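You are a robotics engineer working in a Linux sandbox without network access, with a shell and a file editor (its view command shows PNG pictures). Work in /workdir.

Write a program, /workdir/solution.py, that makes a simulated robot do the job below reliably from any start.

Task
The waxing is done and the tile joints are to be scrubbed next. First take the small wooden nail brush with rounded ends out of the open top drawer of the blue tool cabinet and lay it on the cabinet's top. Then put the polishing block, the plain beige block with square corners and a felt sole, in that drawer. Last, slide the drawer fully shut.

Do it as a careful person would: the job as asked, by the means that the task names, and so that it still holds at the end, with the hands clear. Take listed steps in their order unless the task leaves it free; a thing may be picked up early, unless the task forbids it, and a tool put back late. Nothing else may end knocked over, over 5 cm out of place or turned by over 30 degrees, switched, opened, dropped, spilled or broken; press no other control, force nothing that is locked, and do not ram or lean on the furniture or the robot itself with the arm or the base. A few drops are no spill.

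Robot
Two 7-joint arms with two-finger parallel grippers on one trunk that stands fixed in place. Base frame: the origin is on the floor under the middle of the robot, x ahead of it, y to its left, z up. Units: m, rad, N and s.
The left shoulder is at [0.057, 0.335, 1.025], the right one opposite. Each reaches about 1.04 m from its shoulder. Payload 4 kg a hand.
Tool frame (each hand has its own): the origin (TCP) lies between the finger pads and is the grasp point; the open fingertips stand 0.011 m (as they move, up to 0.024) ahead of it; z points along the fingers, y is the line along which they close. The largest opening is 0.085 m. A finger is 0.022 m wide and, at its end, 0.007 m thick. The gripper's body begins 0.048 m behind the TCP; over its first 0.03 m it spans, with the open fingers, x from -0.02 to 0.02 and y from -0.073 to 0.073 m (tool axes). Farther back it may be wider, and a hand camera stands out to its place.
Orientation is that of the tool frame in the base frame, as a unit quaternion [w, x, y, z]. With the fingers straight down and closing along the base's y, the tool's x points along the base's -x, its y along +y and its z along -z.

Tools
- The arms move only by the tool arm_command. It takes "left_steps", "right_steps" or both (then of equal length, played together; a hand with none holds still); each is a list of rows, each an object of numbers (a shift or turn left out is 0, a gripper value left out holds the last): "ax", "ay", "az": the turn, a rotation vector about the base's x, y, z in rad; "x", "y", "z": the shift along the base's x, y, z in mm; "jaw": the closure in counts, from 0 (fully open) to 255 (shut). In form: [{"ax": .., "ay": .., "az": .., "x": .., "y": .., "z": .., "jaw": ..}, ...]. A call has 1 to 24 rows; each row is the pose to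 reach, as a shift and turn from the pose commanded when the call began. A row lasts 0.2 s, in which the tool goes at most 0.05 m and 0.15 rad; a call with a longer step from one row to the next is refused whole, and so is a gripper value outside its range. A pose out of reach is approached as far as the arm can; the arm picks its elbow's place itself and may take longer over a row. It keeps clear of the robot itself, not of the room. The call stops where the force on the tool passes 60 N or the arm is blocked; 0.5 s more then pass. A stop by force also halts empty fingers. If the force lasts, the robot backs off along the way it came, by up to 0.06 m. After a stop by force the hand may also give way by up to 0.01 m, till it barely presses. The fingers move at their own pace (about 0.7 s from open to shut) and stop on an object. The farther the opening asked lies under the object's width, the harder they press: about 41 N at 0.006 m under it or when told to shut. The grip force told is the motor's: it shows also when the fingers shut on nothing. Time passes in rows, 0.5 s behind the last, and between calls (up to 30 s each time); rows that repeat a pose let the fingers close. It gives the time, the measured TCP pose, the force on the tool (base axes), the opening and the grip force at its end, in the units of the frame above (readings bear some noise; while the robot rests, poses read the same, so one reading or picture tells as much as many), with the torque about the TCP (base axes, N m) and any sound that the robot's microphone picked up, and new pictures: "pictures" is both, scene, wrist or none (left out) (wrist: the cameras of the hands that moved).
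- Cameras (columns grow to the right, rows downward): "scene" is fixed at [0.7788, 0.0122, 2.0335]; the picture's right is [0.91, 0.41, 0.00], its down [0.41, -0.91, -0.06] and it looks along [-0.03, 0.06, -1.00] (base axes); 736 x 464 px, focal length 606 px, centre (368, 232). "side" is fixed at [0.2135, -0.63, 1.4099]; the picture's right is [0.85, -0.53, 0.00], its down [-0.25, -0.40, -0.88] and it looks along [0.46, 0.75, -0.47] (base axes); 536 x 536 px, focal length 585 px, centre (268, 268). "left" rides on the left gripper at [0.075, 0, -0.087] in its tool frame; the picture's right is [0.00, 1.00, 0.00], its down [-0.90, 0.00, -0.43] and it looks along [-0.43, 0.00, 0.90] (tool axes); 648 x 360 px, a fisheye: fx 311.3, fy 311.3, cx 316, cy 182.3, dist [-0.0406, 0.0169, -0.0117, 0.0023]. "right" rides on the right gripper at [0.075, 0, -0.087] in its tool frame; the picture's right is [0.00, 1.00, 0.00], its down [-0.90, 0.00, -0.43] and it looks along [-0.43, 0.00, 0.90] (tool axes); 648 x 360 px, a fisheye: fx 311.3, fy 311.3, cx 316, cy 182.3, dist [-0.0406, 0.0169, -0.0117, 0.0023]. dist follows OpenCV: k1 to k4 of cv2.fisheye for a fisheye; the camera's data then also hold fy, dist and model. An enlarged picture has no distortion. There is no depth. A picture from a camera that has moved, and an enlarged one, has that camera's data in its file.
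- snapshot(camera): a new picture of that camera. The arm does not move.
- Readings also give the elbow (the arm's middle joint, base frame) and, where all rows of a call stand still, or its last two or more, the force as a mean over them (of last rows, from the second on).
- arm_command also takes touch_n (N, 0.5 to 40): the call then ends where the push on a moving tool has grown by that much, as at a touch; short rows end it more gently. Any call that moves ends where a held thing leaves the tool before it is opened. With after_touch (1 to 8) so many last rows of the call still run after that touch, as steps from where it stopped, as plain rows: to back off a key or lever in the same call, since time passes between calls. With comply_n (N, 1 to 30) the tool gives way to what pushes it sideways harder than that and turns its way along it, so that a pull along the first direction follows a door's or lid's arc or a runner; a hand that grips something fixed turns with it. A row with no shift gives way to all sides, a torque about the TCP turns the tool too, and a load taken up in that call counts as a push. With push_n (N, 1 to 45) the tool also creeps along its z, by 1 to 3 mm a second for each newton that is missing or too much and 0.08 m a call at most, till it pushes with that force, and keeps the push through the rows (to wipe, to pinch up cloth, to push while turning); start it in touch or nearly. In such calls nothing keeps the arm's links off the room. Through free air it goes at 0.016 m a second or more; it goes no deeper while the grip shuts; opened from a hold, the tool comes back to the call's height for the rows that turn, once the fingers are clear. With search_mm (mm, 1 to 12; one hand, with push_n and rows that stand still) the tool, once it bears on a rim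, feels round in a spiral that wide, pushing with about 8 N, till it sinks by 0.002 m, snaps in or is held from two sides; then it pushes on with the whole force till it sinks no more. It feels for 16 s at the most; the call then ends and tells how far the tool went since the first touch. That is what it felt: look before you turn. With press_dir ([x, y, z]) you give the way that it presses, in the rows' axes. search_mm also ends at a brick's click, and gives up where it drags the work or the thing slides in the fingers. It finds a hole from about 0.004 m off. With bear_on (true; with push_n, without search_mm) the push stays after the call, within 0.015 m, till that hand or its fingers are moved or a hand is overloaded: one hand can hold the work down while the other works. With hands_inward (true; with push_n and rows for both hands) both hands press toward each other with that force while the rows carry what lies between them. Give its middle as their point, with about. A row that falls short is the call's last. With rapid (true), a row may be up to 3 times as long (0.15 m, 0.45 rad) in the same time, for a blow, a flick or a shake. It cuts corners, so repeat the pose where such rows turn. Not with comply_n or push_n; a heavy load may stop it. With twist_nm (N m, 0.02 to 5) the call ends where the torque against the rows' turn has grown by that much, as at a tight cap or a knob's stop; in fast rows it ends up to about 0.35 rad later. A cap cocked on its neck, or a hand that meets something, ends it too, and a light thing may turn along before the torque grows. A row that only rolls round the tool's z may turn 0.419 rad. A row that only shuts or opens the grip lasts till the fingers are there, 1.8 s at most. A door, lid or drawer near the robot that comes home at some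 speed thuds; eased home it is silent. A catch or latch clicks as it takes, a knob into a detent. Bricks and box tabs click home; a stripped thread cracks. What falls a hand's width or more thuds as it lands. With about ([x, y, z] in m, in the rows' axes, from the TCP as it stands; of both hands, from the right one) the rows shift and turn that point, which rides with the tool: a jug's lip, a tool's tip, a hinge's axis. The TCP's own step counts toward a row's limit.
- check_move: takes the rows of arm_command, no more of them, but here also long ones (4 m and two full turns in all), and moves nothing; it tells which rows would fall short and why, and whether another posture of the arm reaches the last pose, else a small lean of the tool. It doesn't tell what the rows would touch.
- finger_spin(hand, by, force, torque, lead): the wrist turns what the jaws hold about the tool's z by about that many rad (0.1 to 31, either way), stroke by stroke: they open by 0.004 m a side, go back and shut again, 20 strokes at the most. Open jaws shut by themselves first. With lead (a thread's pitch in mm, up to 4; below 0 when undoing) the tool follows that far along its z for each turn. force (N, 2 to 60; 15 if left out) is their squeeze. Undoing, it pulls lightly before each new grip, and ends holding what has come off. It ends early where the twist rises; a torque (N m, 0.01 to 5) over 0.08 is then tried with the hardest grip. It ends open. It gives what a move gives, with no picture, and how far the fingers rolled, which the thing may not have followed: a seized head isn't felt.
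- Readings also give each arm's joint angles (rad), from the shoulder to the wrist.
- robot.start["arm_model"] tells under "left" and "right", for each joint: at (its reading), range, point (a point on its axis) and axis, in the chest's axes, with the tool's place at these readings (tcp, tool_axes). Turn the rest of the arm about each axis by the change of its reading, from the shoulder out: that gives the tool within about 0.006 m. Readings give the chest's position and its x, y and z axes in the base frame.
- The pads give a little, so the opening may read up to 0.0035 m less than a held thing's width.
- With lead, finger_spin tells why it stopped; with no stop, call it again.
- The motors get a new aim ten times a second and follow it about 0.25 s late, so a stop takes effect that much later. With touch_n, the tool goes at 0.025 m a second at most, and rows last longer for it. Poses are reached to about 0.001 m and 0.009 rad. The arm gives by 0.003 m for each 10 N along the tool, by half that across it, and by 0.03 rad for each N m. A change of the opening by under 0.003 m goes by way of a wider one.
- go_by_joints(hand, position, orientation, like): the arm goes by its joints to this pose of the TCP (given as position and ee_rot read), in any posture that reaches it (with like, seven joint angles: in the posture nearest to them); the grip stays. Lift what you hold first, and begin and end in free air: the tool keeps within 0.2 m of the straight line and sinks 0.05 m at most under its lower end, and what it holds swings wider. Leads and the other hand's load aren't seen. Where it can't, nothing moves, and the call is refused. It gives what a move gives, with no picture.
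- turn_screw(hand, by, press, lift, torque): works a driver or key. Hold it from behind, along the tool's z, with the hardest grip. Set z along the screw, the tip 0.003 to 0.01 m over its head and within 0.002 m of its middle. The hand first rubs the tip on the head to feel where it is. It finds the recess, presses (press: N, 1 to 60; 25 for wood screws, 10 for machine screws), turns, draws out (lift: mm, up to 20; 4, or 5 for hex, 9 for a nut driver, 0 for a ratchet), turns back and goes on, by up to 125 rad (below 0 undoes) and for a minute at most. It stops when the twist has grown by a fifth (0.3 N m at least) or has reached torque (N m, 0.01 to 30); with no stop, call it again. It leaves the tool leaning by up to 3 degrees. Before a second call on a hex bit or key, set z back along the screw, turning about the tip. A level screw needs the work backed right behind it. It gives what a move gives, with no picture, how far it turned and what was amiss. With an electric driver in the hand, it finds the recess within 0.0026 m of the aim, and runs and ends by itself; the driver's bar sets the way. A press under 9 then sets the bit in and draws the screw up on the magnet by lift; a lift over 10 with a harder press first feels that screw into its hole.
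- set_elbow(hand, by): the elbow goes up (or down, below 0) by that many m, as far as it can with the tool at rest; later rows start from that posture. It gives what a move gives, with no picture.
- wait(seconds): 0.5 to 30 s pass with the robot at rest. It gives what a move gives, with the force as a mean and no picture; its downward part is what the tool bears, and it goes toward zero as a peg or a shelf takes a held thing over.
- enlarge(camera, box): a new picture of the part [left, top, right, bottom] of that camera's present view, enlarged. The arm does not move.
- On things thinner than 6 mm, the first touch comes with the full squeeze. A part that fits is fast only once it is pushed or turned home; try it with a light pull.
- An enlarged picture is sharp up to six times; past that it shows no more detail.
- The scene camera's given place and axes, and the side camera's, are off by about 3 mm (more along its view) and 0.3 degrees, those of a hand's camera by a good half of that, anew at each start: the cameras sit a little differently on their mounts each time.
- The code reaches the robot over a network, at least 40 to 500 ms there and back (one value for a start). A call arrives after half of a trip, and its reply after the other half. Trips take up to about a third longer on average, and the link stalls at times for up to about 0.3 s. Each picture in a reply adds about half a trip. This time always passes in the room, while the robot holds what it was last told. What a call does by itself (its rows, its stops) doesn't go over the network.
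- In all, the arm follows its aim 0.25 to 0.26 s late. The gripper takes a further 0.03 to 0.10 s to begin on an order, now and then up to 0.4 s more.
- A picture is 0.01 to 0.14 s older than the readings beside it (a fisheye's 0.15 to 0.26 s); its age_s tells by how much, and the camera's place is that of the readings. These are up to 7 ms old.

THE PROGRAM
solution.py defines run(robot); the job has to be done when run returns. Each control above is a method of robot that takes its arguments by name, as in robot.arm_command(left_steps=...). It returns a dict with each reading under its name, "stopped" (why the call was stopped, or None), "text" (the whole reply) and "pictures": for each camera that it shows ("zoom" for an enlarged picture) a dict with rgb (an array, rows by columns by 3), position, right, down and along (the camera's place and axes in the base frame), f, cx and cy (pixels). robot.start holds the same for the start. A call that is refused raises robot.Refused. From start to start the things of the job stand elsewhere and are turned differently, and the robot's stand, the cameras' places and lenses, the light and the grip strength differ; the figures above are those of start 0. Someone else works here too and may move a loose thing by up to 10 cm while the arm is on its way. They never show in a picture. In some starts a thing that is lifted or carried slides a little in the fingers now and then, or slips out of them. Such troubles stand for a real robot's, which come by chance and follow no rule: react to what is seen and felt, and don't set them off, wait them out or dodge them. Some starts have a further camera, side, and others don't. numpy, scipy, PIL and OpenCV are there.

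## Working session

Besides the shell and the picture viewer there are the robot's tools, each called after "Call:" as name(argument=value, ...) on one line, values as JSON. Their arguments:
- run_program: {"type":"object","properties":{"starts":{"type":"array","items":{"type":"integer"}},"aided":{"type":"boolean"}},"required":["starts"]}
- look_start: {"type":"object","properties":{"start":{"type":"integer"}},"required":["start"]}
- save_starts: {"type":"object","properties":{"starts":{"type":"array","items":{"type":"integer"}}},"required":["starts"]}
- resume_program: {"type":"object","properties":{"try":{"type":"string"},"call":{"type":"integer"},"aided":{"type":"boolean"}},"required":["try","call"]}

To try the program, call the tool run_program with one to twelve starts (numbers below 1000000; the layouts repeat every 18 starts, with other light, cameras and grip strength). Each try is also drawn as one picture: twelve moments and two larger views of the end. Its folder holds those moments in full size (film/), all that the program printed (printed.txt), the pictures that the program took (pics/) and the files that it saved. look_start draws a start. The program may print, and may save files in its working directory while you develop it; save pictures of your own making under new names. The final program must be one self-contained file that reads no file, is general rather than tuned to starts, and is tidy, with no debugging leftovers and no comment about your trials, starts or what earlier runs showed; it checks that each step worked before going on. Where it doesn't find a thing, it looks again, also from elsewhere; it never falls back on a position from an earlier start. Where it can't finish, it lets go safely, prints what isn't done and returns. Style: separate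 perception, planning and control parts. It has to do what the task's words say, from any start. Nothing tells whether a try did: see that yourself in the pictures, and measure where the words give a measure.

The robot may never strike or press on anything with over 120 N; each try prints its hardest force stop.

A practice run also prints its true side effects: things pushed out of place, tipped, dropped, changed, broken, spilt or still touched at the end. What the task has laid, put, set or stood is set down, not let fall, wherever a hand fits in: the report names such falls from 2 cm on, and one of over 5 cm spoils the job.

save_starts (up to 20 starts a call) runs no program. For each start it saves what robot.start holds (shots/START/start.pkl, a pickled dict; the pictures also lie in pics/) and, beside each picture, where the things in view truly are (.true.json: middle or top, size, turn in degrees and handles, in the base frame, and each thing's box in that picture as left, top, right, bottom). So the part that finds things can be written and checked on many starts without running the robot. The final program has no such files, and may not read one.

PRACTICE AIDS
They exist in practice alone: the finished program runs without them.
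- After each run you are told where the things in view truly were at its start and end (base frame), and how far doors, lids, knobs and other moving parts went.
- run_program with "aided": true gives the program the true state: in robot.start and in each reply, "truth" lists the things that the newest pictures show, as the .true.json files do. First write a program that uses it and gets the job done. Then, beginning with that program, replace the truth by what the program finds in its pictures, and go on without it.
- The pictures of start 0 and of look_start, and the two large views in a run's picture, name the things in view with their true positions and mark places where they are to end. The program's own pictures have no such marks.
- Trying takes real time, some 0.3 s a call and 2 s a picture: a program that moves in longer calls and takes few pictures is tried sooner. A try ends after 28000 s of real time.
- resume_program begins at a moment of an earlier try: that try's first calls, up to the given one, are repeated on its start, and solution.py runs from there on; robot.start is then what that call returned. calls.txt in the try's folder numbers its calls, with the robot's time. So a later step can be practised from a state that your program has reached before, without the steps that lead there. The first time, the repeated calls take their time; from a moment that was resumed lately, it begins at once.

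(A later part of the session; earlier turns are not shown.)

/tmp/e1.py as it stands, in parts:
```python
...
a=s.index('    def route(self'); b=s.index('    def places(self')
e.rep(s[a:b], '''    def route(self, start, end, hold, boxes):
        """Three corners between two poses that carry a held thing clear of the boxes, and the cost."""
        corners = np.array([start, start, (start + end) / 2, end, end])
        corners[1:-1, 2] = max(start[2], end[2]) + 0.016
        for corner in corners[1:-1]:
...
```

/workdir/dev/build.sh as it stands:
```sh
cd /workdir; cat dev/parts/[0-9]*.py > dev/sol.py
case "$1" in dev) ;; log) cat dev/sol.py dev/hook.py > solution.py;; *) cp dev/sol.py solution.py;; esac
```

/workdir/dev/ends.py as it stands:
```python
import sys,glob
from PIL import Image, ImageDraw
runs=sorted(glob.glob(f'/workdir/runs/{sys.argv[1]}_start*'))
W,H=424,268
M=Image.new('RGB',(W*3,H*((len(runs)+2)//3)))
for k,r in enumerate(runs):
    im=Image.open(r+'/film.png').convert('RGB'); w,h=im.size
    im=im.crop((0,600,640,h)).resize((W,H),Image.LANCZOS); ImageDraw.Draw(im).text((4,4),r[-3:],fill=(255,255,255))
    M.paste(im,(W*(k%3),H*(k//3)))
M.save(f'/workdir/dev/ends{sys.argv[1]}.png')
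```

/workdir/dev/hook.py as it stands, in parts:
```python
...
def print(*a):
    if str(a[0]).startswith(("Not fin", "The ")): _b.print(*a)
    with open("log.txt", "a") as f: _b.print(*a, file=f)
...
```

```bash
cd /workdir && grep -v "jaws\|travel\|CARRY" runs/041_start458/log.txt | cut -c1-190 | head -24; cd dev; sh build.sh log && cat probe_rim.py >> ../solution.py
```

```text
[100] look1 2.0s ['N0 [-0.374 -0.257  0.852] yaw-10.4 q0.87', 'P0 [-0.109 -0.143  0.96 ] yaw67.0 q1.00'] {'tin': [-0.057, 0.021, 0], 'hand brush': [-0.008, -0.252, 0], 'card': [-0.078, 0.201
[127] look2 2.3s ['N0 [-0.371 -0.256  0.852] yaw170.2 q1.00', 'P0 [-0.109 -0.142  0.96 ] yaw67.0 q1.00'] {'tin': [-0.057, 0.021, 0], 'hand brush': [-0.007, -0.251, 0], 'card': [-0.078, 0.201
[127] survey Cabinet(x=np.float64(0.9189593815070047), y=np.float64(0.09776197570124912), yaw=np.float64(-0.0010106848123297451), out=np.float64(0.24675217649959227)) {'scene': (np.float64(-
[133] look3 0.3s ['N0 [-0.371 -0.256  0.852] yaw170.3 q1.00', 'P0 [-0.109 -0.142  0.96 ] yaw67.0 q1.00'] {}
[133] PLAN 5.0s left c5.1 yaw-20 sk-10 t22 r-18 ah3 z35 o61 -> [ 0.758  0.22   0.996 -0.943]
[133] PLAN 5.7s left c5.2 yaw-20 sk-10 t22 r-18 ah3 z35 o61 -> [ 0.758  0.22   0.996 -0.943]
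[133] PLAN 5.7s left c5.2 yaw-20 sk-10 t22 r-18 ah3 z35 o61 -> [ 0.758  0.22   0.996 -0.943]
[133] PLAN 5.5s left c5.2 yaw-20 sk-10 t22 r-18 ah3 z35 o61 -> [ 0.758  0.22   0.996 -0.943]
[133] make_room 17s -> False
[188] look4 0.5s ['N0 [-0.372 -0.253  0.852] yaw170.4 q1.00', 'P0 [-0.109 -0.142  0.96 ] yaw67.1 q1.00'] {}
    feel True miss [ 1.961 -1.243  5.943] F[0.1, -0.1, 0.5] stopped in row 11 (left hand): touch open 0.0 
    PLAY FAILED miss [-0.6  0.8 -4.9] None open 0.0 F[-0.5, -0.3, -1.1] q[ 0.623  0.82  -0.056  1.07  -0.01   0.909  0.138] {}
[204] look5 0.9s ['N0 [-0.31  -0.209  0.852] yaw173.5 q0.88', 'P0 [-0.109 -0.142  0.96 ] yaw67.1 q1.00'] {}
[207] drag 26s -> True
[210] look6 0.5s ['N0 [-0.311 -0.208  0.852] yaw171.4 q1.00', 'P0 [-0.109 -0.142  0.96 ] yaw67.1 q1.00'] {}
[210] PLAN 4.8s left c1.1 yaw-9 sk0 t30 r0 ah4 z29 o71 -> [ 0.758  0.206  0.989 -0.964]
[225] look7 0.5s ['N0 [-0.311 -0.209  0.852] yaw171.2 q1.00', 'P0 [-0.11  -0.142  0.96 ] yaw67.1 q1.00'] {}
[232] look8 0.4s ['N0 [-0.311 -0.208  0.852] yaw171.3 q1.00', 'P0 [-0.109 -0.142  0.96 ] yaw67.1 q1.00'] {}
[235] approach 1s -> left c1.1 yaw-9 sk0 t30 r0 ah4 z29 o71 -> [ 0.758  0.206  0.989 -0.964]
    feel False miss [-0.122 -0.232  0.764] F[0.3, 0.1, 0.4]  open 0.0714 
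[240] grasp 0s -> True
[244] look9 0.5s ['P0 [-0.109 -0.142  0.96 ] yaw67.1 q1.00'] {}
    feel True miss [ 0.715 -0.609 16.764] F[-0.9, 0.8, 0.0] stopped in row 10 (left hand): touch open 0.0361 
[265] set_down 0s -> True
```

Call:
run_program(starts=[253,255,257,259,263,265], aided=true)

```text
start 253: the program ran to its end; ended at 326 s after 210 calls; force stops 0; side effects: none; picture: runs/042_start253/film.png
truly, at the start (base frame, m): nail brush middle [0.585, 0.279, 0.869], turned 142.0 degrees; cabinet top top [0.918, 0.15, 0.96], turned -90.0 degrees; felt polishing block middle [0.903, 0.04, 0.976], turned 64.0 degrees; top cabinet drawer inside top [0.659, 0.15, 0.852], turned -90.0 degrees; top cabinet drawer middle [0.569, 0.15, 0.872], slid to 0.25 (shut 0.0, open 0.375); batch card middle [0.79, 0.384, 0.96], turned -90.0 degrees
truly, at the end (base frame, m): nail brush middle [0.743, 0.006, 0.978], turned 71.0 degrees; cabinet top top [0.918, 0.15, 0.96], turned -90.0 degrees; felt polishing block middle [0.856, 0.141, 0.868], turned 41.0 degrees; top cabinet drawer middle [0.819, 0.15, 0.872], slid to -0.0 (shut 0.0, open 0.375)
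truly, parts that move: top cabinet drawer slides from 0 (shut) to 375 (open) mm: 250 at the start, -0 to 250 on the way, -0 at the end; second cabinet drawer slides from 0 (shut) to 375 (open) mm: 0 at the start, 0 to 0 on the way, 0 at the end; third cabinet drawer slides from 0 (shut) to 375 (open) mm: 0 at the start, 0 to 0 on the way, 0 at the end; fourth cabinet drawer slides from 0 (shut) to 375 (open) mm: 0 at the start, 0 to 0 on the way, 0 at the end; degreaser bottle trigger turns from 0 (shut) to 20 (open) degrees: -0 at the start, -0 to -0 on the way, -0 at the end
The nail brush has slipped out of the fingers.
The polishing block has slipped out of the fingers.
The polishing block has slipped out of the fingers.

start 255: the program ran to its end; ended at 454 s after 262 calls; force stops 0; side effects: none; picture: runs/042_start255/film.png
truly, at the start (base frame, m): nail brush middle [0.683, 0.131, 0.869], turned -98.0 degrees; cabinet top top [0.968, 0.15, 0.96], turned -90.0 degrees; felt polishing block middle [0.811, -0.02, 0.976], turned 4.0 degrees; top cabinet drawer inside top [0.709, 0.15, 0.852], turned -90.0 degrees; top cabinet drawer middle [0.619, 0.15, 0.872], slid to 0.25 (shut 0.0, open 0.375)
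truly, at the end (base frame, m): nail brush middle [0.83, 0.074, 0.977], turned 161.0 degrees; cabinet top top [0.968, 0.15, 0.96], turned -90.0 degrees; felt polishing block middle [0.907, -0.017, 0.868], turned 149.0 degrees; top cabinet drawer middle [0.869, 0.15, 0.872], slid to -0.0 (shut 0.0, open 0.375)
truly, parts that move: top cabinet drawer slides from 0 (shut) to 375 (open) mm: 250 at the start, -0 to 250.1 on the way, -0 at the end; second cabinet drawer slides from 0 (shut) to 375 (open) mm: 0 at the start, 0 to 0 on the way, 0 at the end; third cabinet drawer slides from 0 (shut) to 375 (open) mm: 0 at the start, 0 to 0 on the way, 0 at the end; fourth cabinet drawer slides from 0 (shut) to 375 (open) mm: 0 at the start, 0 to 0 on the way, 0 at the end; degreaser bottle trigger turns from 0 (shut) to 20 (open) degrees: -0 at the start, -0 to -0 on the way, -0 at the end
The nail brush has slipped out of the fingers.
The nail brush has slipped out of the fingers.
The nail brush has slipped out of the fingers.
The polishing block has slipped out of the fingers.
The polishing block has slipped out of the fingers.

start 257: the program ran to its end; ended at 375 s after 244 calls; force stops 0; side effects: none; picture: runs/042_start257/film.png
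truly, at the start (base frame, m): nail brush middle [0.531, 0.226, 0.869], turned 49.0 degrees; cabinet top top [0.918, 0.1, 0.96], turned -90.0 degrees; felt polishing block middle [0.929, -0.007, 0.976], turned -128.0 degrees; top cabinet drawer inside top [0.659, 0.1, 0.852], turned -90.0 degrees; top cabinet drawer middle [0.569, 0.1, 0.872], slid to 0.25 (shut 0.0, open 0.375)
truly, at the end (base frame, m): nail brush middle [0.784, 0.34, 0.978], turned -179.0 degrees; cabinet top top [0.918, 0.1, 0.96], turned -90.0 degrees; felt polishing block middle [0.873, -0.094, 0.868], turned -157.0 degrees; top cabinet drawer middle [0.819, 0.1, 0.872], slid to -0.0 (shut 0.0, open 0.375)
truly, parts that move: top cabinet drawer slides from 0 (shut) to 375 (open) mm: 250 at the start, -0 to 250 on the way, -0 at the end; second cabinet drawer slides from 0 (shut) to 375 (open) mm: 0 at the start, 0 to 0 on the way, 0 at the end; third cabinet drawer slides from 0 (shut) to 375 (open) mm: 0 at the start, 0 to 0 on the way, 0 at the end; fourth cabinet drawer slides from 0 (shut) to 375 (open) mm: 0 at the start, 0 to 0 on the way, 0 at the end; degreaser bottle trigger turns from 0 (shut) to 20 (open) degrees: -0 at the start, -0 to -0 on the way, -0 at the end
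The nail brush has slipped out of the fingers.
The polishing block has slipped out of the fingers.
The polishing block has slipped out of the fingers.
The polishing block has slipped out of the fingers.

start 259: the program ran to its end; ended at 485 s after 282 calls; force stops 0; side effects: none; picture: runs/042_start259/film.png
truly, at the start (base frame, m): nail brush middle [0.694, -0.081, 0.869], turned -172.0 degrees; cabinet top top [0.968, 0.1, 0.96], turned -90.0 degrees; felt polishing block middle [0.832, -0.066, 0.976], turned 51.0 degrees; top cabinet drawer inside top [0.709, 0.1, 0.852], turned -90.0 degrees; top cabinet drawer middle [0.619, 0.1, 0.872], slid to 0.25 (shut 0.0, open 0.375)
truly, at the end (base frame, m): nail brush middle [0.819, 0.204, 0.978], turned 149.0 degrees; cabinet top top [0.968, 0.1, 0.96], turned -90.0 degrees; felt polishing block middle [0.861, -0.097, 0.868], turned 98.0 degrees; top cabinet drawer middle [0.869, 0.1, 0.872], slid to -0.0 (shut 0.0, open 0.375)
truly, parts that move: top cabinet drawer slides from 0 (shut) to 375 (open) mm: 250 at the start, -0 to 250 on the way, -0 at the end; second cabinet drawer slides from 0 (shut) to 375 (open) mm: 0 at the start, 0 to 0 on the way, 0 at the end; third cabinet drawer slides from 0 (shut) to 375 (open) mm: 0 at the start, 0 to 0 on the way, 0 at the end; fourth cabinet drawer slides from 0 (shut) to 375 (open) mm: 0 at the start, 0 to 0 on the way, 0 at the end; degreaser bottle trigger turns from 0 (shut) to 20 (open) degrees: -0 at the start, -0 to -0 on the way, -0 at the end
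The nail brush has slipped out of the fingers.
The polishing block has slipped out of the fingers.
The polishing block has slipped out of the fingers.
The polishing block has slipped out of the fingers.

start 263: the program ran to its end; ended at 342 s after 203 calls; force stops 0; side effects: none; picture: runs/042_start263/film.png
truly, at the start (base frame, m): nail brush middle [0.576, 0.027, 0.869], turned -122.0 degrees; cabinet top top [0.918, 0.15, 0.96], turned -90.0 degrees; felt polishing block middle [0.87, -0.012, 0.976], turned 3.0 degrees; top cabinet drawer inside top [0.659, 0.15, 0.852], turned -90.0 degrees; top cabinet drawer middle [0.569, 0.15, 0.872], slid to 0.25 (shut 0.0, open 0.375); batch card middle [0.79, 0.273, 0.96], turned -90.0 degrees
truly, at the end (base frame, m): nail brush middle [0.78, 0.391, 0.978], turned 4.0 degrees; cabinet top top [0.918, 0.15, 0.96], turned -90.0 degrees; felt polishing block middle [0.862, 0.062, 0.868], turned -26.0 degrees; top cabinet drawer middle [0.819, 0.15, 0.872], slid to -0.0 (shut 0.0, open 0.375)
truly, parts that move: top cabinet drawer slides from 0 (shut) to 375 (open) mm: 250 at the start, -0 to 250 on the way, -0 at the end; second cabinet drawer slides from 0 (shut) to 375 (open) mm: 0 at the start, 0 to 0 on the way, 0 at the end; third cabinet drawer slides from 0 (shut) to 375 (open) mm: 0 at the start, 0 to 0 on the way, 0 at the end; fourth cabinet drawer slides from 0 (shut) to 375 (open) mm: 0 at the start, 0 to 0 on the way, 0 at the end; degreaser bottle trigger turns from 0 (shut) to 20 (open) degrees: -0 at the start, -0 to -0 on the way, -0 at the end
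The nail brush has slipped out of the fingers.
The nail brush has slipped out of the fingers.
The polishing block has slipped out of the fingers.

start 265: the program ran to its end; ended at 333 s after 178 calls; force stops 0; side effects: none; picture: runs/042_start265/film.png
truly, at the start (base frame, m): nail brush middle [0.598, -0.01, 0.869], turned 119.0 degrees; cabinet top top [0.918, 0.15, 0.96], turned -90.0 degrees; felt polishing block middle [0.732, 0.086, 0.976], turned -75.0 degrees; top cabinet drawer inside top [0.659, 0.15, 0.852], turned -90.0 degrees; top cabinet drawer middle [0.569, 0.15, 0.872], slid to 0.25 (shut 0.0, open 0.375)
truly, at the end (base frame, m): nail brush middle [0.796, -0.019, 0.978], turned 154.0 degrees; cabinet top top [0.918, 0.15, 0.96], turned -90.0 degrees; felt polishing block middle [0.871, 0.118, 0.868], turned -22.0 degrees; top cabinet drawer middle [0.819, 0.15, 0.872], slid to -0.0 (shut 0.0, open 0.375)
truly, parts that move: top cabinet drawer slides from 0 (shut) to 375 (open) mm: 250 at the start, -0 to 250 on the way, -0 at the end; second cabinet drawer slides from 0 (shut) to 375 (open) mm: 0 at the start, 0 to 0 on the way, 0 at the end; third cabinet drawer slides from 0 (shut) to 375 (open) mm: 0 at the start, 0 to 0 on the way, 0 at the end; fourth cabinet drawer slides from 0 (shut) to 375 (open) mm: 0 at the start, 0 to 0 on the way, 0 at the end; degreaser bottle trigger turns from 0 (shut) to 20 (open) degrees: -0 at the start, -0 to -0 on the way, -0 at the end
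The nail brush has slipped out of the fingers.
The polishing block has slipped out of the fingers.
```

```bash
cd /workdir; for r in runs/042_*; do echo == $r; python - $r <<'EOF'
import sys,re
L=open(sys.argv[1]+'/log.txt').read().splitlines()
for i,l in enumerate(L):
    if l.startswith('FORCED'):
        key='N' if 'nail' in l else 'P'; out=[]
        for m in L[i+1:]:
            if ' look' in m:
                f=re.search(r"'(%s\d[^']*)'"%key,m); out.append(m.split()[1]+' '+(f.group(1) if f else 'unseen'))
            if 'PLAN' in m: out.append(m.split('->')[0].split('s ',1)[1]); break
        print(l[12:16],out[0],'|',len(out)-1,'looks |',out[-1])
print('grasp fails',sum('grasp' in l and 'False' in l for l in L),'approach fails',sum('approach' in l and 'None' in l for l in L),'drags',sum('drag' in l and 'True' in l for l in L))
EOF
done
```

```text
== runs/042_start253
nail look7 N1 [-0.183 -0.078  0.96 ] yaw81.4 q0.97 ERR(-4.0,1.5,-0.6) z0.978 tilt90 | 1 looks | right c1.9 yaw71 sk-10 t38 r0 ah5 z41 o69 
poli look16 P0 [-0.201 -0.02   0.96 ] yaw87.1 q0.83 ERR(-4.6,3.2,-1.9) z0.982 tilt14 | 1 looks | left c3.1 yaw-3 sk-90 t15 r0 ah2 z19 o85 
poli look20 P0 [-0.19  -0.014  0.96 ] yaw63.6 q0.92 ERR(-2.7,1.5,-0.4) z0.982 tilt9 | 1 looks | right c2.0 yaw44 sk-20 t38 r0 ah5 z38 o85 
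grasp fails 0 approach fails 0 drags 0
== runs/042_start255
nail look7 N0 [-0.17  -0.118  0.96 ] yaw20.1 q0.91 ERR(-2.5,-0.8,0.1) z0.977 tilt180 | 1 looks | left c7.8 yaw40 sk20 t45 r-9 ah6 z42 o52 
poli look25 P1 [-0.246 -0.242  0.852] yaw314.0 q0.97 ERR(-2.3,-0.1,-1.0) z0.877 tilt90 | 1 looks | right c3.0 yaw-36 sk10 t45 r0 ah-3 z28 o57 SLIDE 
grasp fails 0 approach fails 0 drags 1
== runs/042_start257
nail look7 N2 [-0.167  0.197  0.96 ] yaw149.5 q0.99 ERR(-0.0,0.4,1.5) z0.978 tilt90 | 1 looks | left c0.3 yaw-30 sk-0 t30 r0 ah17 z29 o59 
poli look16 P0 [-0.171 -0.217  0.96 ] yaw66.6 q0.98 ERR(0.5,0.5,-0.4) | 1 looks | right c1.9 yaw-23 sk-90 t22 r0 ah3 z20 o85 
poli look23 P0 [-0.188 -0.27   0.96 ] yaw79.8 q0.99 ERR(0.1,-0.5,0.8) | 1 looks | right c2.8 yaw-10 sk90 t22 r0 ah3 z20 o85 
poli look27 P0 [-0.167 -0.254  0.96 ] yaw29.8 q0.97 ERR(0.3,-2.5,-0.2) | 1 looks | right c3.3 yaw20 sk-10 t38 r-9 ah5 z31 o85 SLIDE 
grasp fails 0 approach fails 1 drags 0
== runs/042_start259
nail look7 N1 [-0.192  0.083  0.96 ] yaw179.3 q0.98 ERR(0.9,-0.7,0.3) z0.983 tilt90 | 1 looks | left c0.9 yaw-1 sk-0 t30 r0 ah4 z29 o69 
poli look16 P0 [-0.185 -0.168  0.96 ] yaw67.7 q0.87 ERR(0.5,-0.6,-2.3) z0.981 tilt13 | 1 looks | left c3.9 yaw-22 sk90 t45 r0 ah6 z31 o85 
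poli look23 P0 [-0.199 -0.159  0.96 ] yaw92.2 q0.74 ERR(2.2,-0.2,0.2) z0.982 tilt13 | 3 looks | right c3.1 yaw2 sk90 t22 r0 ah3 z20 o85 
poli look29 P1 [-0.178 -0.175  0.96 ] yaw99.9 q1.00 ERR(0.8,-2.0,-0.1) z0.985 tilt90 | 1 looks | left c2.0 yaw120 sk20 t-45 r0 ah20 z45 o67 
grasp fails 0 approach fails 0 drags 1
== runs/042_start263
nail look14 N1 [-0.153  0.14   0.96 ] yaw196.7 q0.98 ERR(0.1,0.2,-0.3) z0.979 tilt90 | 1 looks | left c0.5 yaw17 sk0 t22 r0 ah3 z42 o69 
poli look23 P0 [-0.188 -0.121  0.96 ] yaw138.0 q0.94 ERR(0.6,1.4,1.0) z0.982 tilt7 | 1 looks | left c2.6 yaw-22 sk20 t38 r0 ah16 z38 o85 
grasp fails 0 approach fails 1 drags 0
== runs/042_start265
nail look9 N2 [-0.159 -0.153  0.96 ] yaw134.5 q0.99 ERR(-0.8,-2.1,0.5) z0.977 tilt77 | 1 looks | left c0.5 yaw-55 sk-10 t38 r0 ah5 z29 o69 
poli look18 P0 [-0.205 -0.034  0.96 ] yaw140.9 q0.99 ERR(0.6,-1.3,0.9) z0.984 tilt10 | 1 looks | left c2.0 yaw-49 sk-10 t30 r0 ah25 z38 o85 
grasp fails 0 approach fails 1 drags 0
```

```bash
cd /workdir && sh dev/build.sh && cp solution.py dev/final_v9.py && rm -rf dev/parts_v9 && cp -r dev/parts dev/parts_v9; python - <<'EOF'
import ast,re,collections
src=open('solution.py').read(); T=ast.parse(src)
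print('lines',src.count('\n'),'long',[i+1 for i,l in enumerate(src.splitlines()) if len(l)>120])
words=collections.Counter(re.findall(r'[A-Za-z_]\w*',src))
print('once:',[n.name for n in ast.walk(T) if isinstance(n,(ast.FunctionDef,ast.ClassDef)) and words[n.name]<2],[n.id for b in T.body if isinstance(b,ast.Assign) for t in b.targets for n in ast.walk(t) if isinstance(n,ast.Name) and words[n.id]<2])
for f in ast.walk(T):
    if isinstance(f,ast.FunctionDef):
        st={n.id for n in ast.walk(f) if isinstance(n,ast.Name) and isinstance(n.ctx,ast.Store)}|{a.arg for a in f.args.args}
        ld={n.id for n in ast.walk(f) if isinstance(n,ast.Name) and isinstance(n.ctx,ast.Load)}
        if st-ld-{'_','self'}: print(f.name,st-ld-{'_','self'})
print([l for l in src.splitlines() if re.search(r'open\(|pickle|truth|TODO|debug|trial|\bstart \d|run \d',l)])
EOF
grep -n "print(" solution.py
```

```text
lines 2239 long []
once: [] []
outline {'__'}
[]
806:def match_footprint(cabinet, plan, allowed, half, radius, count=1, fringe=0.5):
904:        for score, x, y, yaw in match_footprint(cabinet, plan, allowed, (high - low)[:2] / 2, rest.radius, 3):
957:    (score, *place), = match_footprint(cabinet, plan, allowed, item.seen_half, item.seen_radius)
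2001:            print(f"The {name} could not be set on its sole.")
2090:        print(f"The {self.holding.pop(hand).name} has slipped out of the fingers.")
2112:                print(f"The {hold.name} has slid in the fingers and is set down to be taken anew.")
2234:            print(f"Not finished, as {trouble}: " + "; ".join(undone for undone, _ in steps[done:]) + ".")
2239:        print(f"The hands could not be taken away: {trouble}")
```

Call:
run_program(starts=[462,463,464,465,466,467,468,469,470,471,472,473])

```text
start 462: the program ran to its end; ended at 317 s after 183 calls; force stops 0; side effects: none; picture: runs/043_start462/film.png
truly, at the start (base frame, m): nail brush middle [0.652, 0.26, 0.869], turned 100.0 degrees; cabinet top top [0.968, 0.15, 0.96], turned -90.0 degrees; felt polishing block middle [0.888, -0.021, 0.976], turned -84.0 degrees; top cabinet drawer inside top [0.709, 0.15, 0.852], turned -90.0 degrees; top cabinet drawer middle [0.619, 0.15, 0.872], slid to 0.25 (shut 0.0, open 0.375)
truly, at the end (base frame, m): nail brush middle [0.854, 0.433, 0.977], turned 167.0 degrees; cabinet top top [0.968, 0.15, 0.96], turned -90.0 degrees; felt polishing block middle [0.928, -0.057, 0.868], turned -52.0 degrees; top cabinet drawer middle [0.869, 0.15, 0.872], slid to -0.0 (shut 0.0, open 0.375)
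truly, parts that move: top cabinet drawer slides from 0 (shut) to 375 (open) mm: 250 at the start, -0 to 250 on the way, -0 at the end; degreaser bottle trigger turns from 0 (shut) to 20 (open) degrees: -0 at the start, -0 to -0 on the way, -0 at the end; second cabinet drawer slides from 0 (shut) to 375 (open) mm: 0 at the start, 0 to 0 on the way, 0 at the end; third cabinet drawer slides from 0 (shut) to 375 (open) mm: 0 at the start, 0 to 0 on the way, 0 at the end; fourth cabinet drawer slides from 0 (shut) to 375 (open) mm: 0 at the start, 0 to 0 on the way, 0 at the end
The nail brush has slipped out of the fingers.
The nail brush has slipped out of the fingers.
The nail brush has slipped out of the fingers.

start 463: the program ran to its end; ended at 246 s after 122 calls; force stops 0; side effects: none; picture: runs/043_start463/film.png
truly, at the start (base frame, m): nail brush middle [0.598, -0.01, 0.869], turned 119.0 degrees; cabinet top top [0.918, 0.15, 0.96], turned -90.0 degrees; felt polishing block middle [0.732, 0.086, 0.976], turned -75.0 degrees; top cabinet drawer inside top [0.659, 0.15, 0.852], turned -90.0 degrees; top cabinet drawer middle [0.569, 0.15, 0.872], slid to 0.25 (shut 0.0, open 0.375)
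truly, at the end (base frame, m): nail brush middle [0.828, 0.001, 0.977], turned 156.0 degrees; cabinet top top [0.918, 0.15, 0.96], turned -90.0 degrees; felt polishing block middle [0.858, 0.136, 0.868], turned -20.0 degrees; top cabinet drawer middle [0.819, 0.15, 0.872], slid to -0.0 (shut 0.0, open 0.375)
truly, parts that move: top cabinet drawer slides from 0 (shut) to 375 (open) mm: 250 at the start, -0 to 250 on the way, -0 at the end; second cabinet drawer slides from 0 (shut) to 375 (open) mm: 0 at the start, 0 to 0 on the way, 0 at the end; third cabinet drawer slides from 0 (shut) to 375 (open) mm: 0 at the start, 0 to 0 on the way, 0 at the end; fourth cabinet drawer slides from 0 (shut) to 375 (open) mm: 0 at the start, 0 to 0 on the way, 0 at the end; degreaser bottle trigger turns from 0 (shut) to 20 (open) degrees: -0 at the start, -0 to -0 on the way, -0 at the end

start 464: the program ran to its end; ended at 212 s after 111 calls; force stops 0; side effects: none; picture: runs/043_start464/film.png
truly, at the start (base frame, m): nail brush middle [0.618, 0.302, 0.869], turned -35.0 degrees; cabinet top top [0.918, 0.1, 0.96], turned -90.0 degrees; felt polishing block middle [0.944, 0.019, 0.976], turned -177.0 degrees; top cabinet drawer inside top [0.659, 0.1, 0.852], turned -90.0 degrees; top cabinet drawer middle [0.569, 0.1, 0.872], slid to 0.25 (shut 0.0, open 0.375)
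truly, at the end (base frame, m): nail brush middle [0.774, -0.065, 0.977], turned -29.0 degrees; cabinet top top [0.918, 0.1, 0.96], turned -90.0 degrees; felt polishing block middle [0.869, -0.081, 0.868], turned 124.0 degrees; top cabinet drawer middle [0.819, 0.1, 0.872], slid to -0.0 (shut 0.0, open 0.375)
truly, parts that move: top cabinet drawer slides from 0 (shut) to 375 (open) mm: 250 at the start, -0 to 250 on the way, -0 at the end; second cabinet drawer slides from 0 (shut) to 375 (open) mm: 0 at the start, 0 to 0 on the way, 0 at the end; third cabinet drawer slides from 0 (shut) to 375 (open) mm: 0 at the start, 0 to 0 on the way, 0 at the end; fourth cabinet drawer slides from 0 (shut) to 375 (open) mm: 0 at the start, 0 to 0 on the way, 0 at the end; degreaser bottle trigger turns from 0 (shut) to 20 (open) degrees: -0 at the start, -0 to -0 on the way, -0 at the end

start 465: the program ran to its end; ended at 172 s after 101 calls; force stops 0; side effects: none; picture: runs/043_start465/film.png
truly, at the start (base frame, m): nail brush middle [0.335, 0.529, 0.869], turned 97.0 degrees; cabinet top top [0.649, 0.72, 0.96], turned -45.0 degrees; felt polishing block middle [0.732, 0.578, 0.976], turned -130.0 degrees; top cabinet drawer inside top [0.466, 0.537, 0.852], turned -45.0 degrees; top cabinet drawer middle [0.403, 0.473, 0.872], slid to 0.25 (shut 0.0, open 0.375); paste wax tin middle [0.603, 0.614, 0.974], turned 45.0 degrees; batch card middle [0.461, 0.727, 0.96], turned -45.0 degrees; ink pad middle [0.624, 0.79, 0.968], turned -45.0 degrees; rubber stamp middle [0.525, 0.861, 0.999], turned -45.0 degrees; second cabinet drawer middle [0.579, 0.65, 0.779], slid to 0.0 (shut 0.0, open 0.375)
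truly, at the end (base frame, m): nail brush middle [0.364, 0.814, 0.977], turned 58.0 degrees; cabinet top top [0.649, 0.72, 0.96], turned -45.0 degrees; felt polishing block middle [0.713, 0.569, 0.868], turned -173.0 degrees; top cabinet drawer middle [0.579, 0.65, 0.872], slid to -0.0 (shut 0.0, open 0.375)
truly, parts that move: top cabinet drawer slides from 0 (shut) to 375 (open) mm: 250 at the start, -0 to 250 on the way, -0 at the end; second cabinet drawer slides from 0 (shut) to 375 (open) mm: 0 at the start, 0 to 0 on the way, 0 at the end; third cabinet drawer slides from 0 (shut) to 375 (open) mm: 0 at the start, 0 to 0 on the way, 0 at the end; fourth cabinet drawer slides from 0 (shut) to 375 (open) mm: 0 at the start, 0 to 0 on the way, 0 at the end; degreaser bottle trigger turns from 0 (shut) to 20 (open) degrees: -0 at the start, -0 to -0 on the way, -0 at the end

start 466: the program ran to its end; ended at 247 s after 150 calls; force stops 0; side effects: none; picture: runs/043_start466/film.png
truly, at the start (base frame, m): nail brush middle [0.65, 0.017, 0.869], turned -23.0 degrees; cabinet top top [0.918, 0.15, 0.96], turned -90.0 degrees; felt polishing block middle [0.915, -0.012, 0.976], turned 110.0 degrees; top cabinet drawer inside top [0.659, 0.15, 0.852], turned -90.0 degrees; top cabinet drawer middle [0.569, 0.15, 0.872], slid to 0.25 (shut 0.0, open 0.375)
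truly, at the end (base frame, m): nail brush middle [0.757, -0.013, 0.977], turned -72.0 degrees; cabinet top top [0.918, 0.15, 0.96], turned -90.0 degrees; felt polishing block middle [0.869, 0.109, 0.868], turned 157.0 degrees; top cabinet drawer middle [0.819, 0.15, 0.872], slid to -0.0 (shut 0.0, open 0.375)
truly, parts that move: top cabinet drawer slides from 0 (shut) to 375 (open) mm: 250 at the start, -0 to 250 on the way, -0 at the end; degreaser bottle trigger turns from 0 (shut) to 20 (open) degrees: -0 at the start, -0 to -0 on the way, -0 at the end; second cabinet drawer slides from 0 (shut) to 375 (open) mm: 0 at the start, 0 to 0 on the way, 0 at the end; third cabinet drawer slides from 0 (shut) to 375 (open) mm: 0 at the start, 0 to 0 on the way, 0 at the end; fourth cabinet drawer slides from 0 (shut) to 375 (open) mm: 0 at the start, 0 to 0 on the way, 0 at the end
The polishing block has slipped out of the fingers.
The polishing block has slipped out of the fingers.

start 467: the program ran to its end; ended at 221 s after 117 calls; force stops 0; side effects: none; picture: runs/043_start467/film.png
truly, at the start (base frame, m): nail brush middle [0.485, -0.438, 0.869], turned 129.0 degrees; cabinet top top [0.5, -0.718, 0.96], turned 180.0 degrees; felt polishing block middle [0.339, -0.878, 0.976], turned -152.0 degrees; top cabinet drawer inside top [0.5, -0.459, 0.852], turned 180.0 degrees; top cabinet drawer middle [0.5, -0.369, 0.872], slid to 0.25 (shut 0.0, open 0.375); hand brush middle [0.25, -0.71, 0.999], turned -90.0 degrees; paste wax tin middle [0.52, -0.671, 0.974], turned -90.0 degrees
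truly, at the end (base frame, m): nail brush middle [0.409, -0.569, 0.977], turned 146.0 degrees; cabinet top top [0.5, -0.718, 0.96], turned 180.0 degrees; felt polishing block middle [0.391, -0.635, 0.868], turned -11.0 degrees; top cabinet drawer middle [0.5, -0.619, 0.872], slid to -0.0 (shut 0.0, open 0.375); hand brush middle [0.25, -0.71, 0.999], turned -90.0 degrees
truly, parts that move: top cabinet drawer slides from 0 (shut) to 375 (open) mm: 250 at the start, -0 to 250 on the way, -0 at the end; second cabinet drawer slides from 0 (shut) to 375 (open) mm: 0 at the start, 0 to 0 on the way, 0 at the end; third cabinet drawer slides from 0 (shut) to 375 (open) mm: 0 at the start, 0 to 0 on the way, 0 at the end; fourth cabinet drawer slides from 0 (shut) to 375 (open) mm: 0 at the start, 0 to 0 on the way, 0 at the end; degreaser bottle trigger turns from 0 (shut) to 20 (open) degrees: -0 at the start, -0 to -0 on the way, -0 at the end

start 468: the program ran to its end; ended at 256 s after 174 calls; force stops 0; side effects: none; picture: runs/043_start468/film.png
truly, at the start (base frame, m): nail brush middle [0.625, 0.008, 0.869], turned 163.0 degrees; cabinet top top [0.918, 0.1, 0.96], turned -90.0 degrees; felt polishing block middle [0.848, -0.031, 0.976], turned -105.0 degrees; top cabinet drawer inside top [0.659, 0.1, 0.852], turned -90.0 degrees; top cabinet drawer middle [0.569, 0.1, 0.872], slid to 0.25 (shut 0.0, open 0.375)
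truly, at the end (base frame, m): nail brush middle [0.771, 0.371, 0.977], turned -178.0 degrees; cabinet top top [0.918, 0.1, 0.96], turned -90.0 degrees; felt polishing block middle [0.86, -0.003, 0.868], turned -148.0 degrees; top cabinet drawer middle [0.819, 0.1, 0.872], slid to -0.0 (shut 0.0, open 0.375)
truly, parts that move: top cabinet drawer slides from 0 (shut) to 375 (open) mm: 250 at the start, -0 to 250 on the way, -0 at the end; second cabinet drawer slides from 0 (shut) to 375 (open) mm: 0 at the start, 0 to 0 on the way, 0 at the end; third cabinet drawer slides from 0 (shut) to 375 (open) mm: 0 at the start, 0 to 0 on the way, 0 at the end; fourth cabinet drawer slides from 0 (shut) to 375 (open) mm: 0 at the start, 0 to 0 on the way, 0 at the end; degreaser bottle trigger turns from 0 (shut) to 20 (open) degrees: -0 at the start, -0 to -0 on the way, -0 at the end
The nail brush has slipped out of the fingers.
The polishing block has slipped out of the fingers.

start 469: the program ran to its end; ended at 196 s after 105 calls; force stops 0; side effects: none; picture: runs/043_start469/film.png
truly, at the start (base frame, m): nail brush middle [0.585, 0.279, 0.869], turned 142.0 degrees; cabinet top top [0.918, 0.15, 0.96], turned -90.0 degrees; felt polishing block middle [0.903, 0.04, 0.976], turned 64.0 degrees; top cabinet drawer inside top [0.659, 0.15, 0.852], turned -90.0 degrees; top cabinet drawer middle [0.569, 0.15, 0.872], slid to 0.25 (shut 0.0, open 0.375)
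truly, at the end (base frame, m): nail brush middle [0.757, -0.014, 0.977], turned 134.0 degrees; cabinet top top [0.918, 0.15, 0.96], turned -90.0 degrees; felt polishing block middle [0.87, 0.059, 0.868], turned 63.0 degrees; top cabinet drawer middle [0.819, 0.15, 0.872], slid to -0.0 (shut 0.0, open 0.375)
truly, parts that move: top cabinet drawer slides from 0 (shut) to 375 (open) mm: 250 at the start, -0 to 250 on the way, -0 at the end; second cabinet drawer slides from 0 (shut) to 375 (open) mm: 0 at the start, 0 to 0 on the way, 0 at the end; degreaser bottle trigger turns from 0 (shut) to 20 (open) degrees: -0 at the start, -0 to -0 on the way, -0 at the end; third cabinet drawer slides from 0 (shut) to 375 (open) mm: 0 at the start, 0 to 0 on the way, 0 at the end; fourth cabinet drawer slides from 0 (shut) to 375 (open) mm: 0 at the start, 0 to 0 on the way, 0 at the end

start 470: the program ran to its end; ended at 215 s after 104 calls; force stops 0; side effects: none; picture: runs/043_start470/film.png
truly, at the start (base frame, m): nail brush middle [0.561, -0.03, 0.869], turned -29.0 degrees; cabinet top top [0.968, 0.1, 0.96], turned -90.0 degrees; felt polishing block middle [0.894, -0.061, 0.976], turned -51.0 degrees; top cabinet drawer inside top [0.709, 0.1, 0.852], turned -90.0 degrees; top cabinet drawer middle [0.619, 0.1, 0.872], slid to 0.25 (shut 0.0, open 0.375)
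truly, at the end (base frame, m): nail brush middle [0.807, 0.113, 0.977], turned -169.0 degrees; cabinet top top [0.968, 0.1, 0.96], turned -90.0 degrees; felt polishing block middle [0.919, -0.009, 0.868], turned -49.0 degrees; top cabinet drawer middle [0.869, 0.1, 0.872], slid to -0.0 (shut 0.0, open 0.375)
truly, parts that move: top cabinet drawer slides from 0 (shut) to 375 (open) mm: 250 at the start, -0 to 250 on the way, -0 at the end; second cabinet drawer slides from 0 (shut) to 375 (open) mm: 0 at the start, 0 to 0 on the way, 0 at the end; third cabinet drawer slides from 0 (shut) to 375 (open) mm: 0 at the start, 0 to 0 on the way, 0 at the end; fourth cabinet drawer slides from 0 (shut) to 375 (open) mm: 0 at the start, 0 to 0 on the way, 0 at the end; degreaser bottle trigger turns from 0 (shut) to 20 (open) degrees: -0 at the start, -0 to -0 on the way, -0 at the end

start 471: the program ran to its end; ended at 185 s after 108 calls; force stops 0; side effects: none; picture: runs/043_start471/film.png
truly, at the start (base frame, m): nail brush middle [0.683, 0.131, 0.869], turned -98.0 degrees; cabinet top top [0.968, 0.15, 0.96], turned -90.0 degrees; felt polishing block middle [0.811, -0.02, 0.976], turned 4.0 degrees; top cabinet drawer inside top [0.709, 0.15, 0.852], turned -90.0 degrees; top cabinet drawer middle [0.619, 0.15, 0.872], slid to 0.25 (shut 0.0, open 0.375)
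truly, at the end (base frame, m): nail brush middle [0.858, 0.075, 0.977], turned 162.0 degrees; cabinet top top [0.968, 0.15, 0.96], turned -90.0 degrees; felt polishing block middle [0.921, 0.0, 0.868], turned -28.0 degrees; top cabinet drawer middle [0.869, 0.15, 0.872], slid to -0.0 (shut 0.0, open 0.375)
truly, parts that move: top cabinet drawer slides from 0 (shut) to 375 (open) mm: 250 at the start, -0 to 250 on the way, -0 at the end; second cabinet drawer slides from 0 (shut) to 375 (open) mm: 0 at the start, 0 to 0 on the way, 0 at the end; third cabinet drawer slides from 0 (shut) to 375 (open) mm: 0 at the start, 0 to 0 on the way, 0 at the end; fourth cabinet drawer slides from 0 (shut) to 375 (open) mm: 0 at the start, 0 to 0 on the way, 0 at the end; degreaser bottle trigger turns from 0 (shut) to 20 (open) degrees: -0 at the start, -0 to -0 on the way, -0 at the end

start 472: the program ran to its end; ended at 319 s after 164 calls; force stops 0; side effects: none; picture: runs/043_start472/film.png
truly, at the start (base frame, m): nail brush middle [0.548, 0.231, 0.869], turned 87.0 degrees; cabinet top top [0.918, 0.1, 0.96], turned -90.0 degrees; felt polishing block middle [0.803, 0.011, 0.976], turned 2.0 degrees; top cabinet drawer inside top [0.659, 0.1, 0.852], turned -90.0 degrees; top cabinet drawer middle [0.569, 0.1, 0.872], slid to 0.25 (shut 0.0, open 0.375)
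truly, at the end (base frame, m): nail brush middle [0.915, -0.052, 0.978], turned -1.0 degrees; cabinet top top [0.918, 0.1, 0.96], turned -90.0 degrees; felt polishing block middle [0.87, 0.037, 0.868], turned -28.0 degrees; top cabinet drawer middle [0.819, 0.1, 0.872], slid to -0.0 (shut 0.0, open 0.375)
truly, parts that move: top cabinet drawer slides from 0 (shut) to 375 (open) mm: 250 at the start, -0 to 250 on the way, -0 at the end; degreaser bottle trigger turns from 0 (shut) to 20 (open) degrees: -0 at the start, -0 to -0 on the way, -0 at the end; second cabinet drawer slides from 0 (shut) to 375 (open) mm: 0 at the start, 0 to 0 on the way, 0 at the end; third cabinet drawer slides from 0 (shut) to 375 (open) mm: 0 at the start, 0 to 0 on the way, 0 at the end; fourth cabinet drawer slides from 0 (shut) to 375 (open) mm: 0 at the start, 0 to 0 on the way, 0 at the end
The nail brush has slipped out of the fingers.
The nail brush has slipped out of the fingers.

start 473: the program ran to its end; ended at 372 s after 229 calls; force stops 0; side effects: none; picture: runs/043_start473/film.png
truly, at the start (base frame, m): nail brush middle [0.531, 0.226, 0.869], turned 49.0 degrees; cabinet top top [0.918, 0.1, 0.96], turned -90.0 degrees; felt polishing block middle [0.929, -0.007, 0.976], turned -128.0 degrees; top cabinet drawer inside top [0.659, 0.1, 0.852], turned -90.0 degrees; top cabinet drawer middle [0.569, 0.1, 0.872], slid to 0.25 (shut 0.0, open 0.375)
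truly, at the end (base frame, m): nail brush middle [0.78, 0.358, 0.977], turned -178.0 degrees; cabinet top top [0.918, 0.1, 0.96], turned -90.0 degrees; felt polishing block middle [0.868, -0.08, 0.868], turned -155.0 degrees; top cabinet drawer middle [0.819, 0.1, 0.872], slid to -0.0 (shut 0.0, open 0.375)
truly, parts that move: top cabinet drawer slides from 0 (shut) to 375 (open) mm: 250 at the start, -0 to 250 on the way, -0 at the end; second cabinet drawer slides from 0 (shut) to 375 (open) mm: 0 at the start, 0 to 0 on the way, 0 at the end; third cabinet drawer slides from 0 (shut) to 375 (open) mm: 0 at the start, 0 to 0 on the way, 0 at the end; fourth cabinet drawer slides from 0 (shut) to 375 (open) mm: 0 at the start, 0 to 0 on the way, 0 at the end; degreaser bottle trigger turns from 0 (shut) to 20 (open) degrees: -0 at the start, -0 to -0 on the way, -0 at the end
The nail brush has slipped out of the fingers.
The polishing block has slid in the fingers and is set down to be taken anew.
The polishing block has slipped out of the fingers.
The polishing block has slipped out of the fingers.
The polishing block has slipped out of the fingers.
```

```bash
cd /workdir; python dev/ends.py 043; cmp solution.py dev/final_v9.py && echo same
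```

```text
same
```

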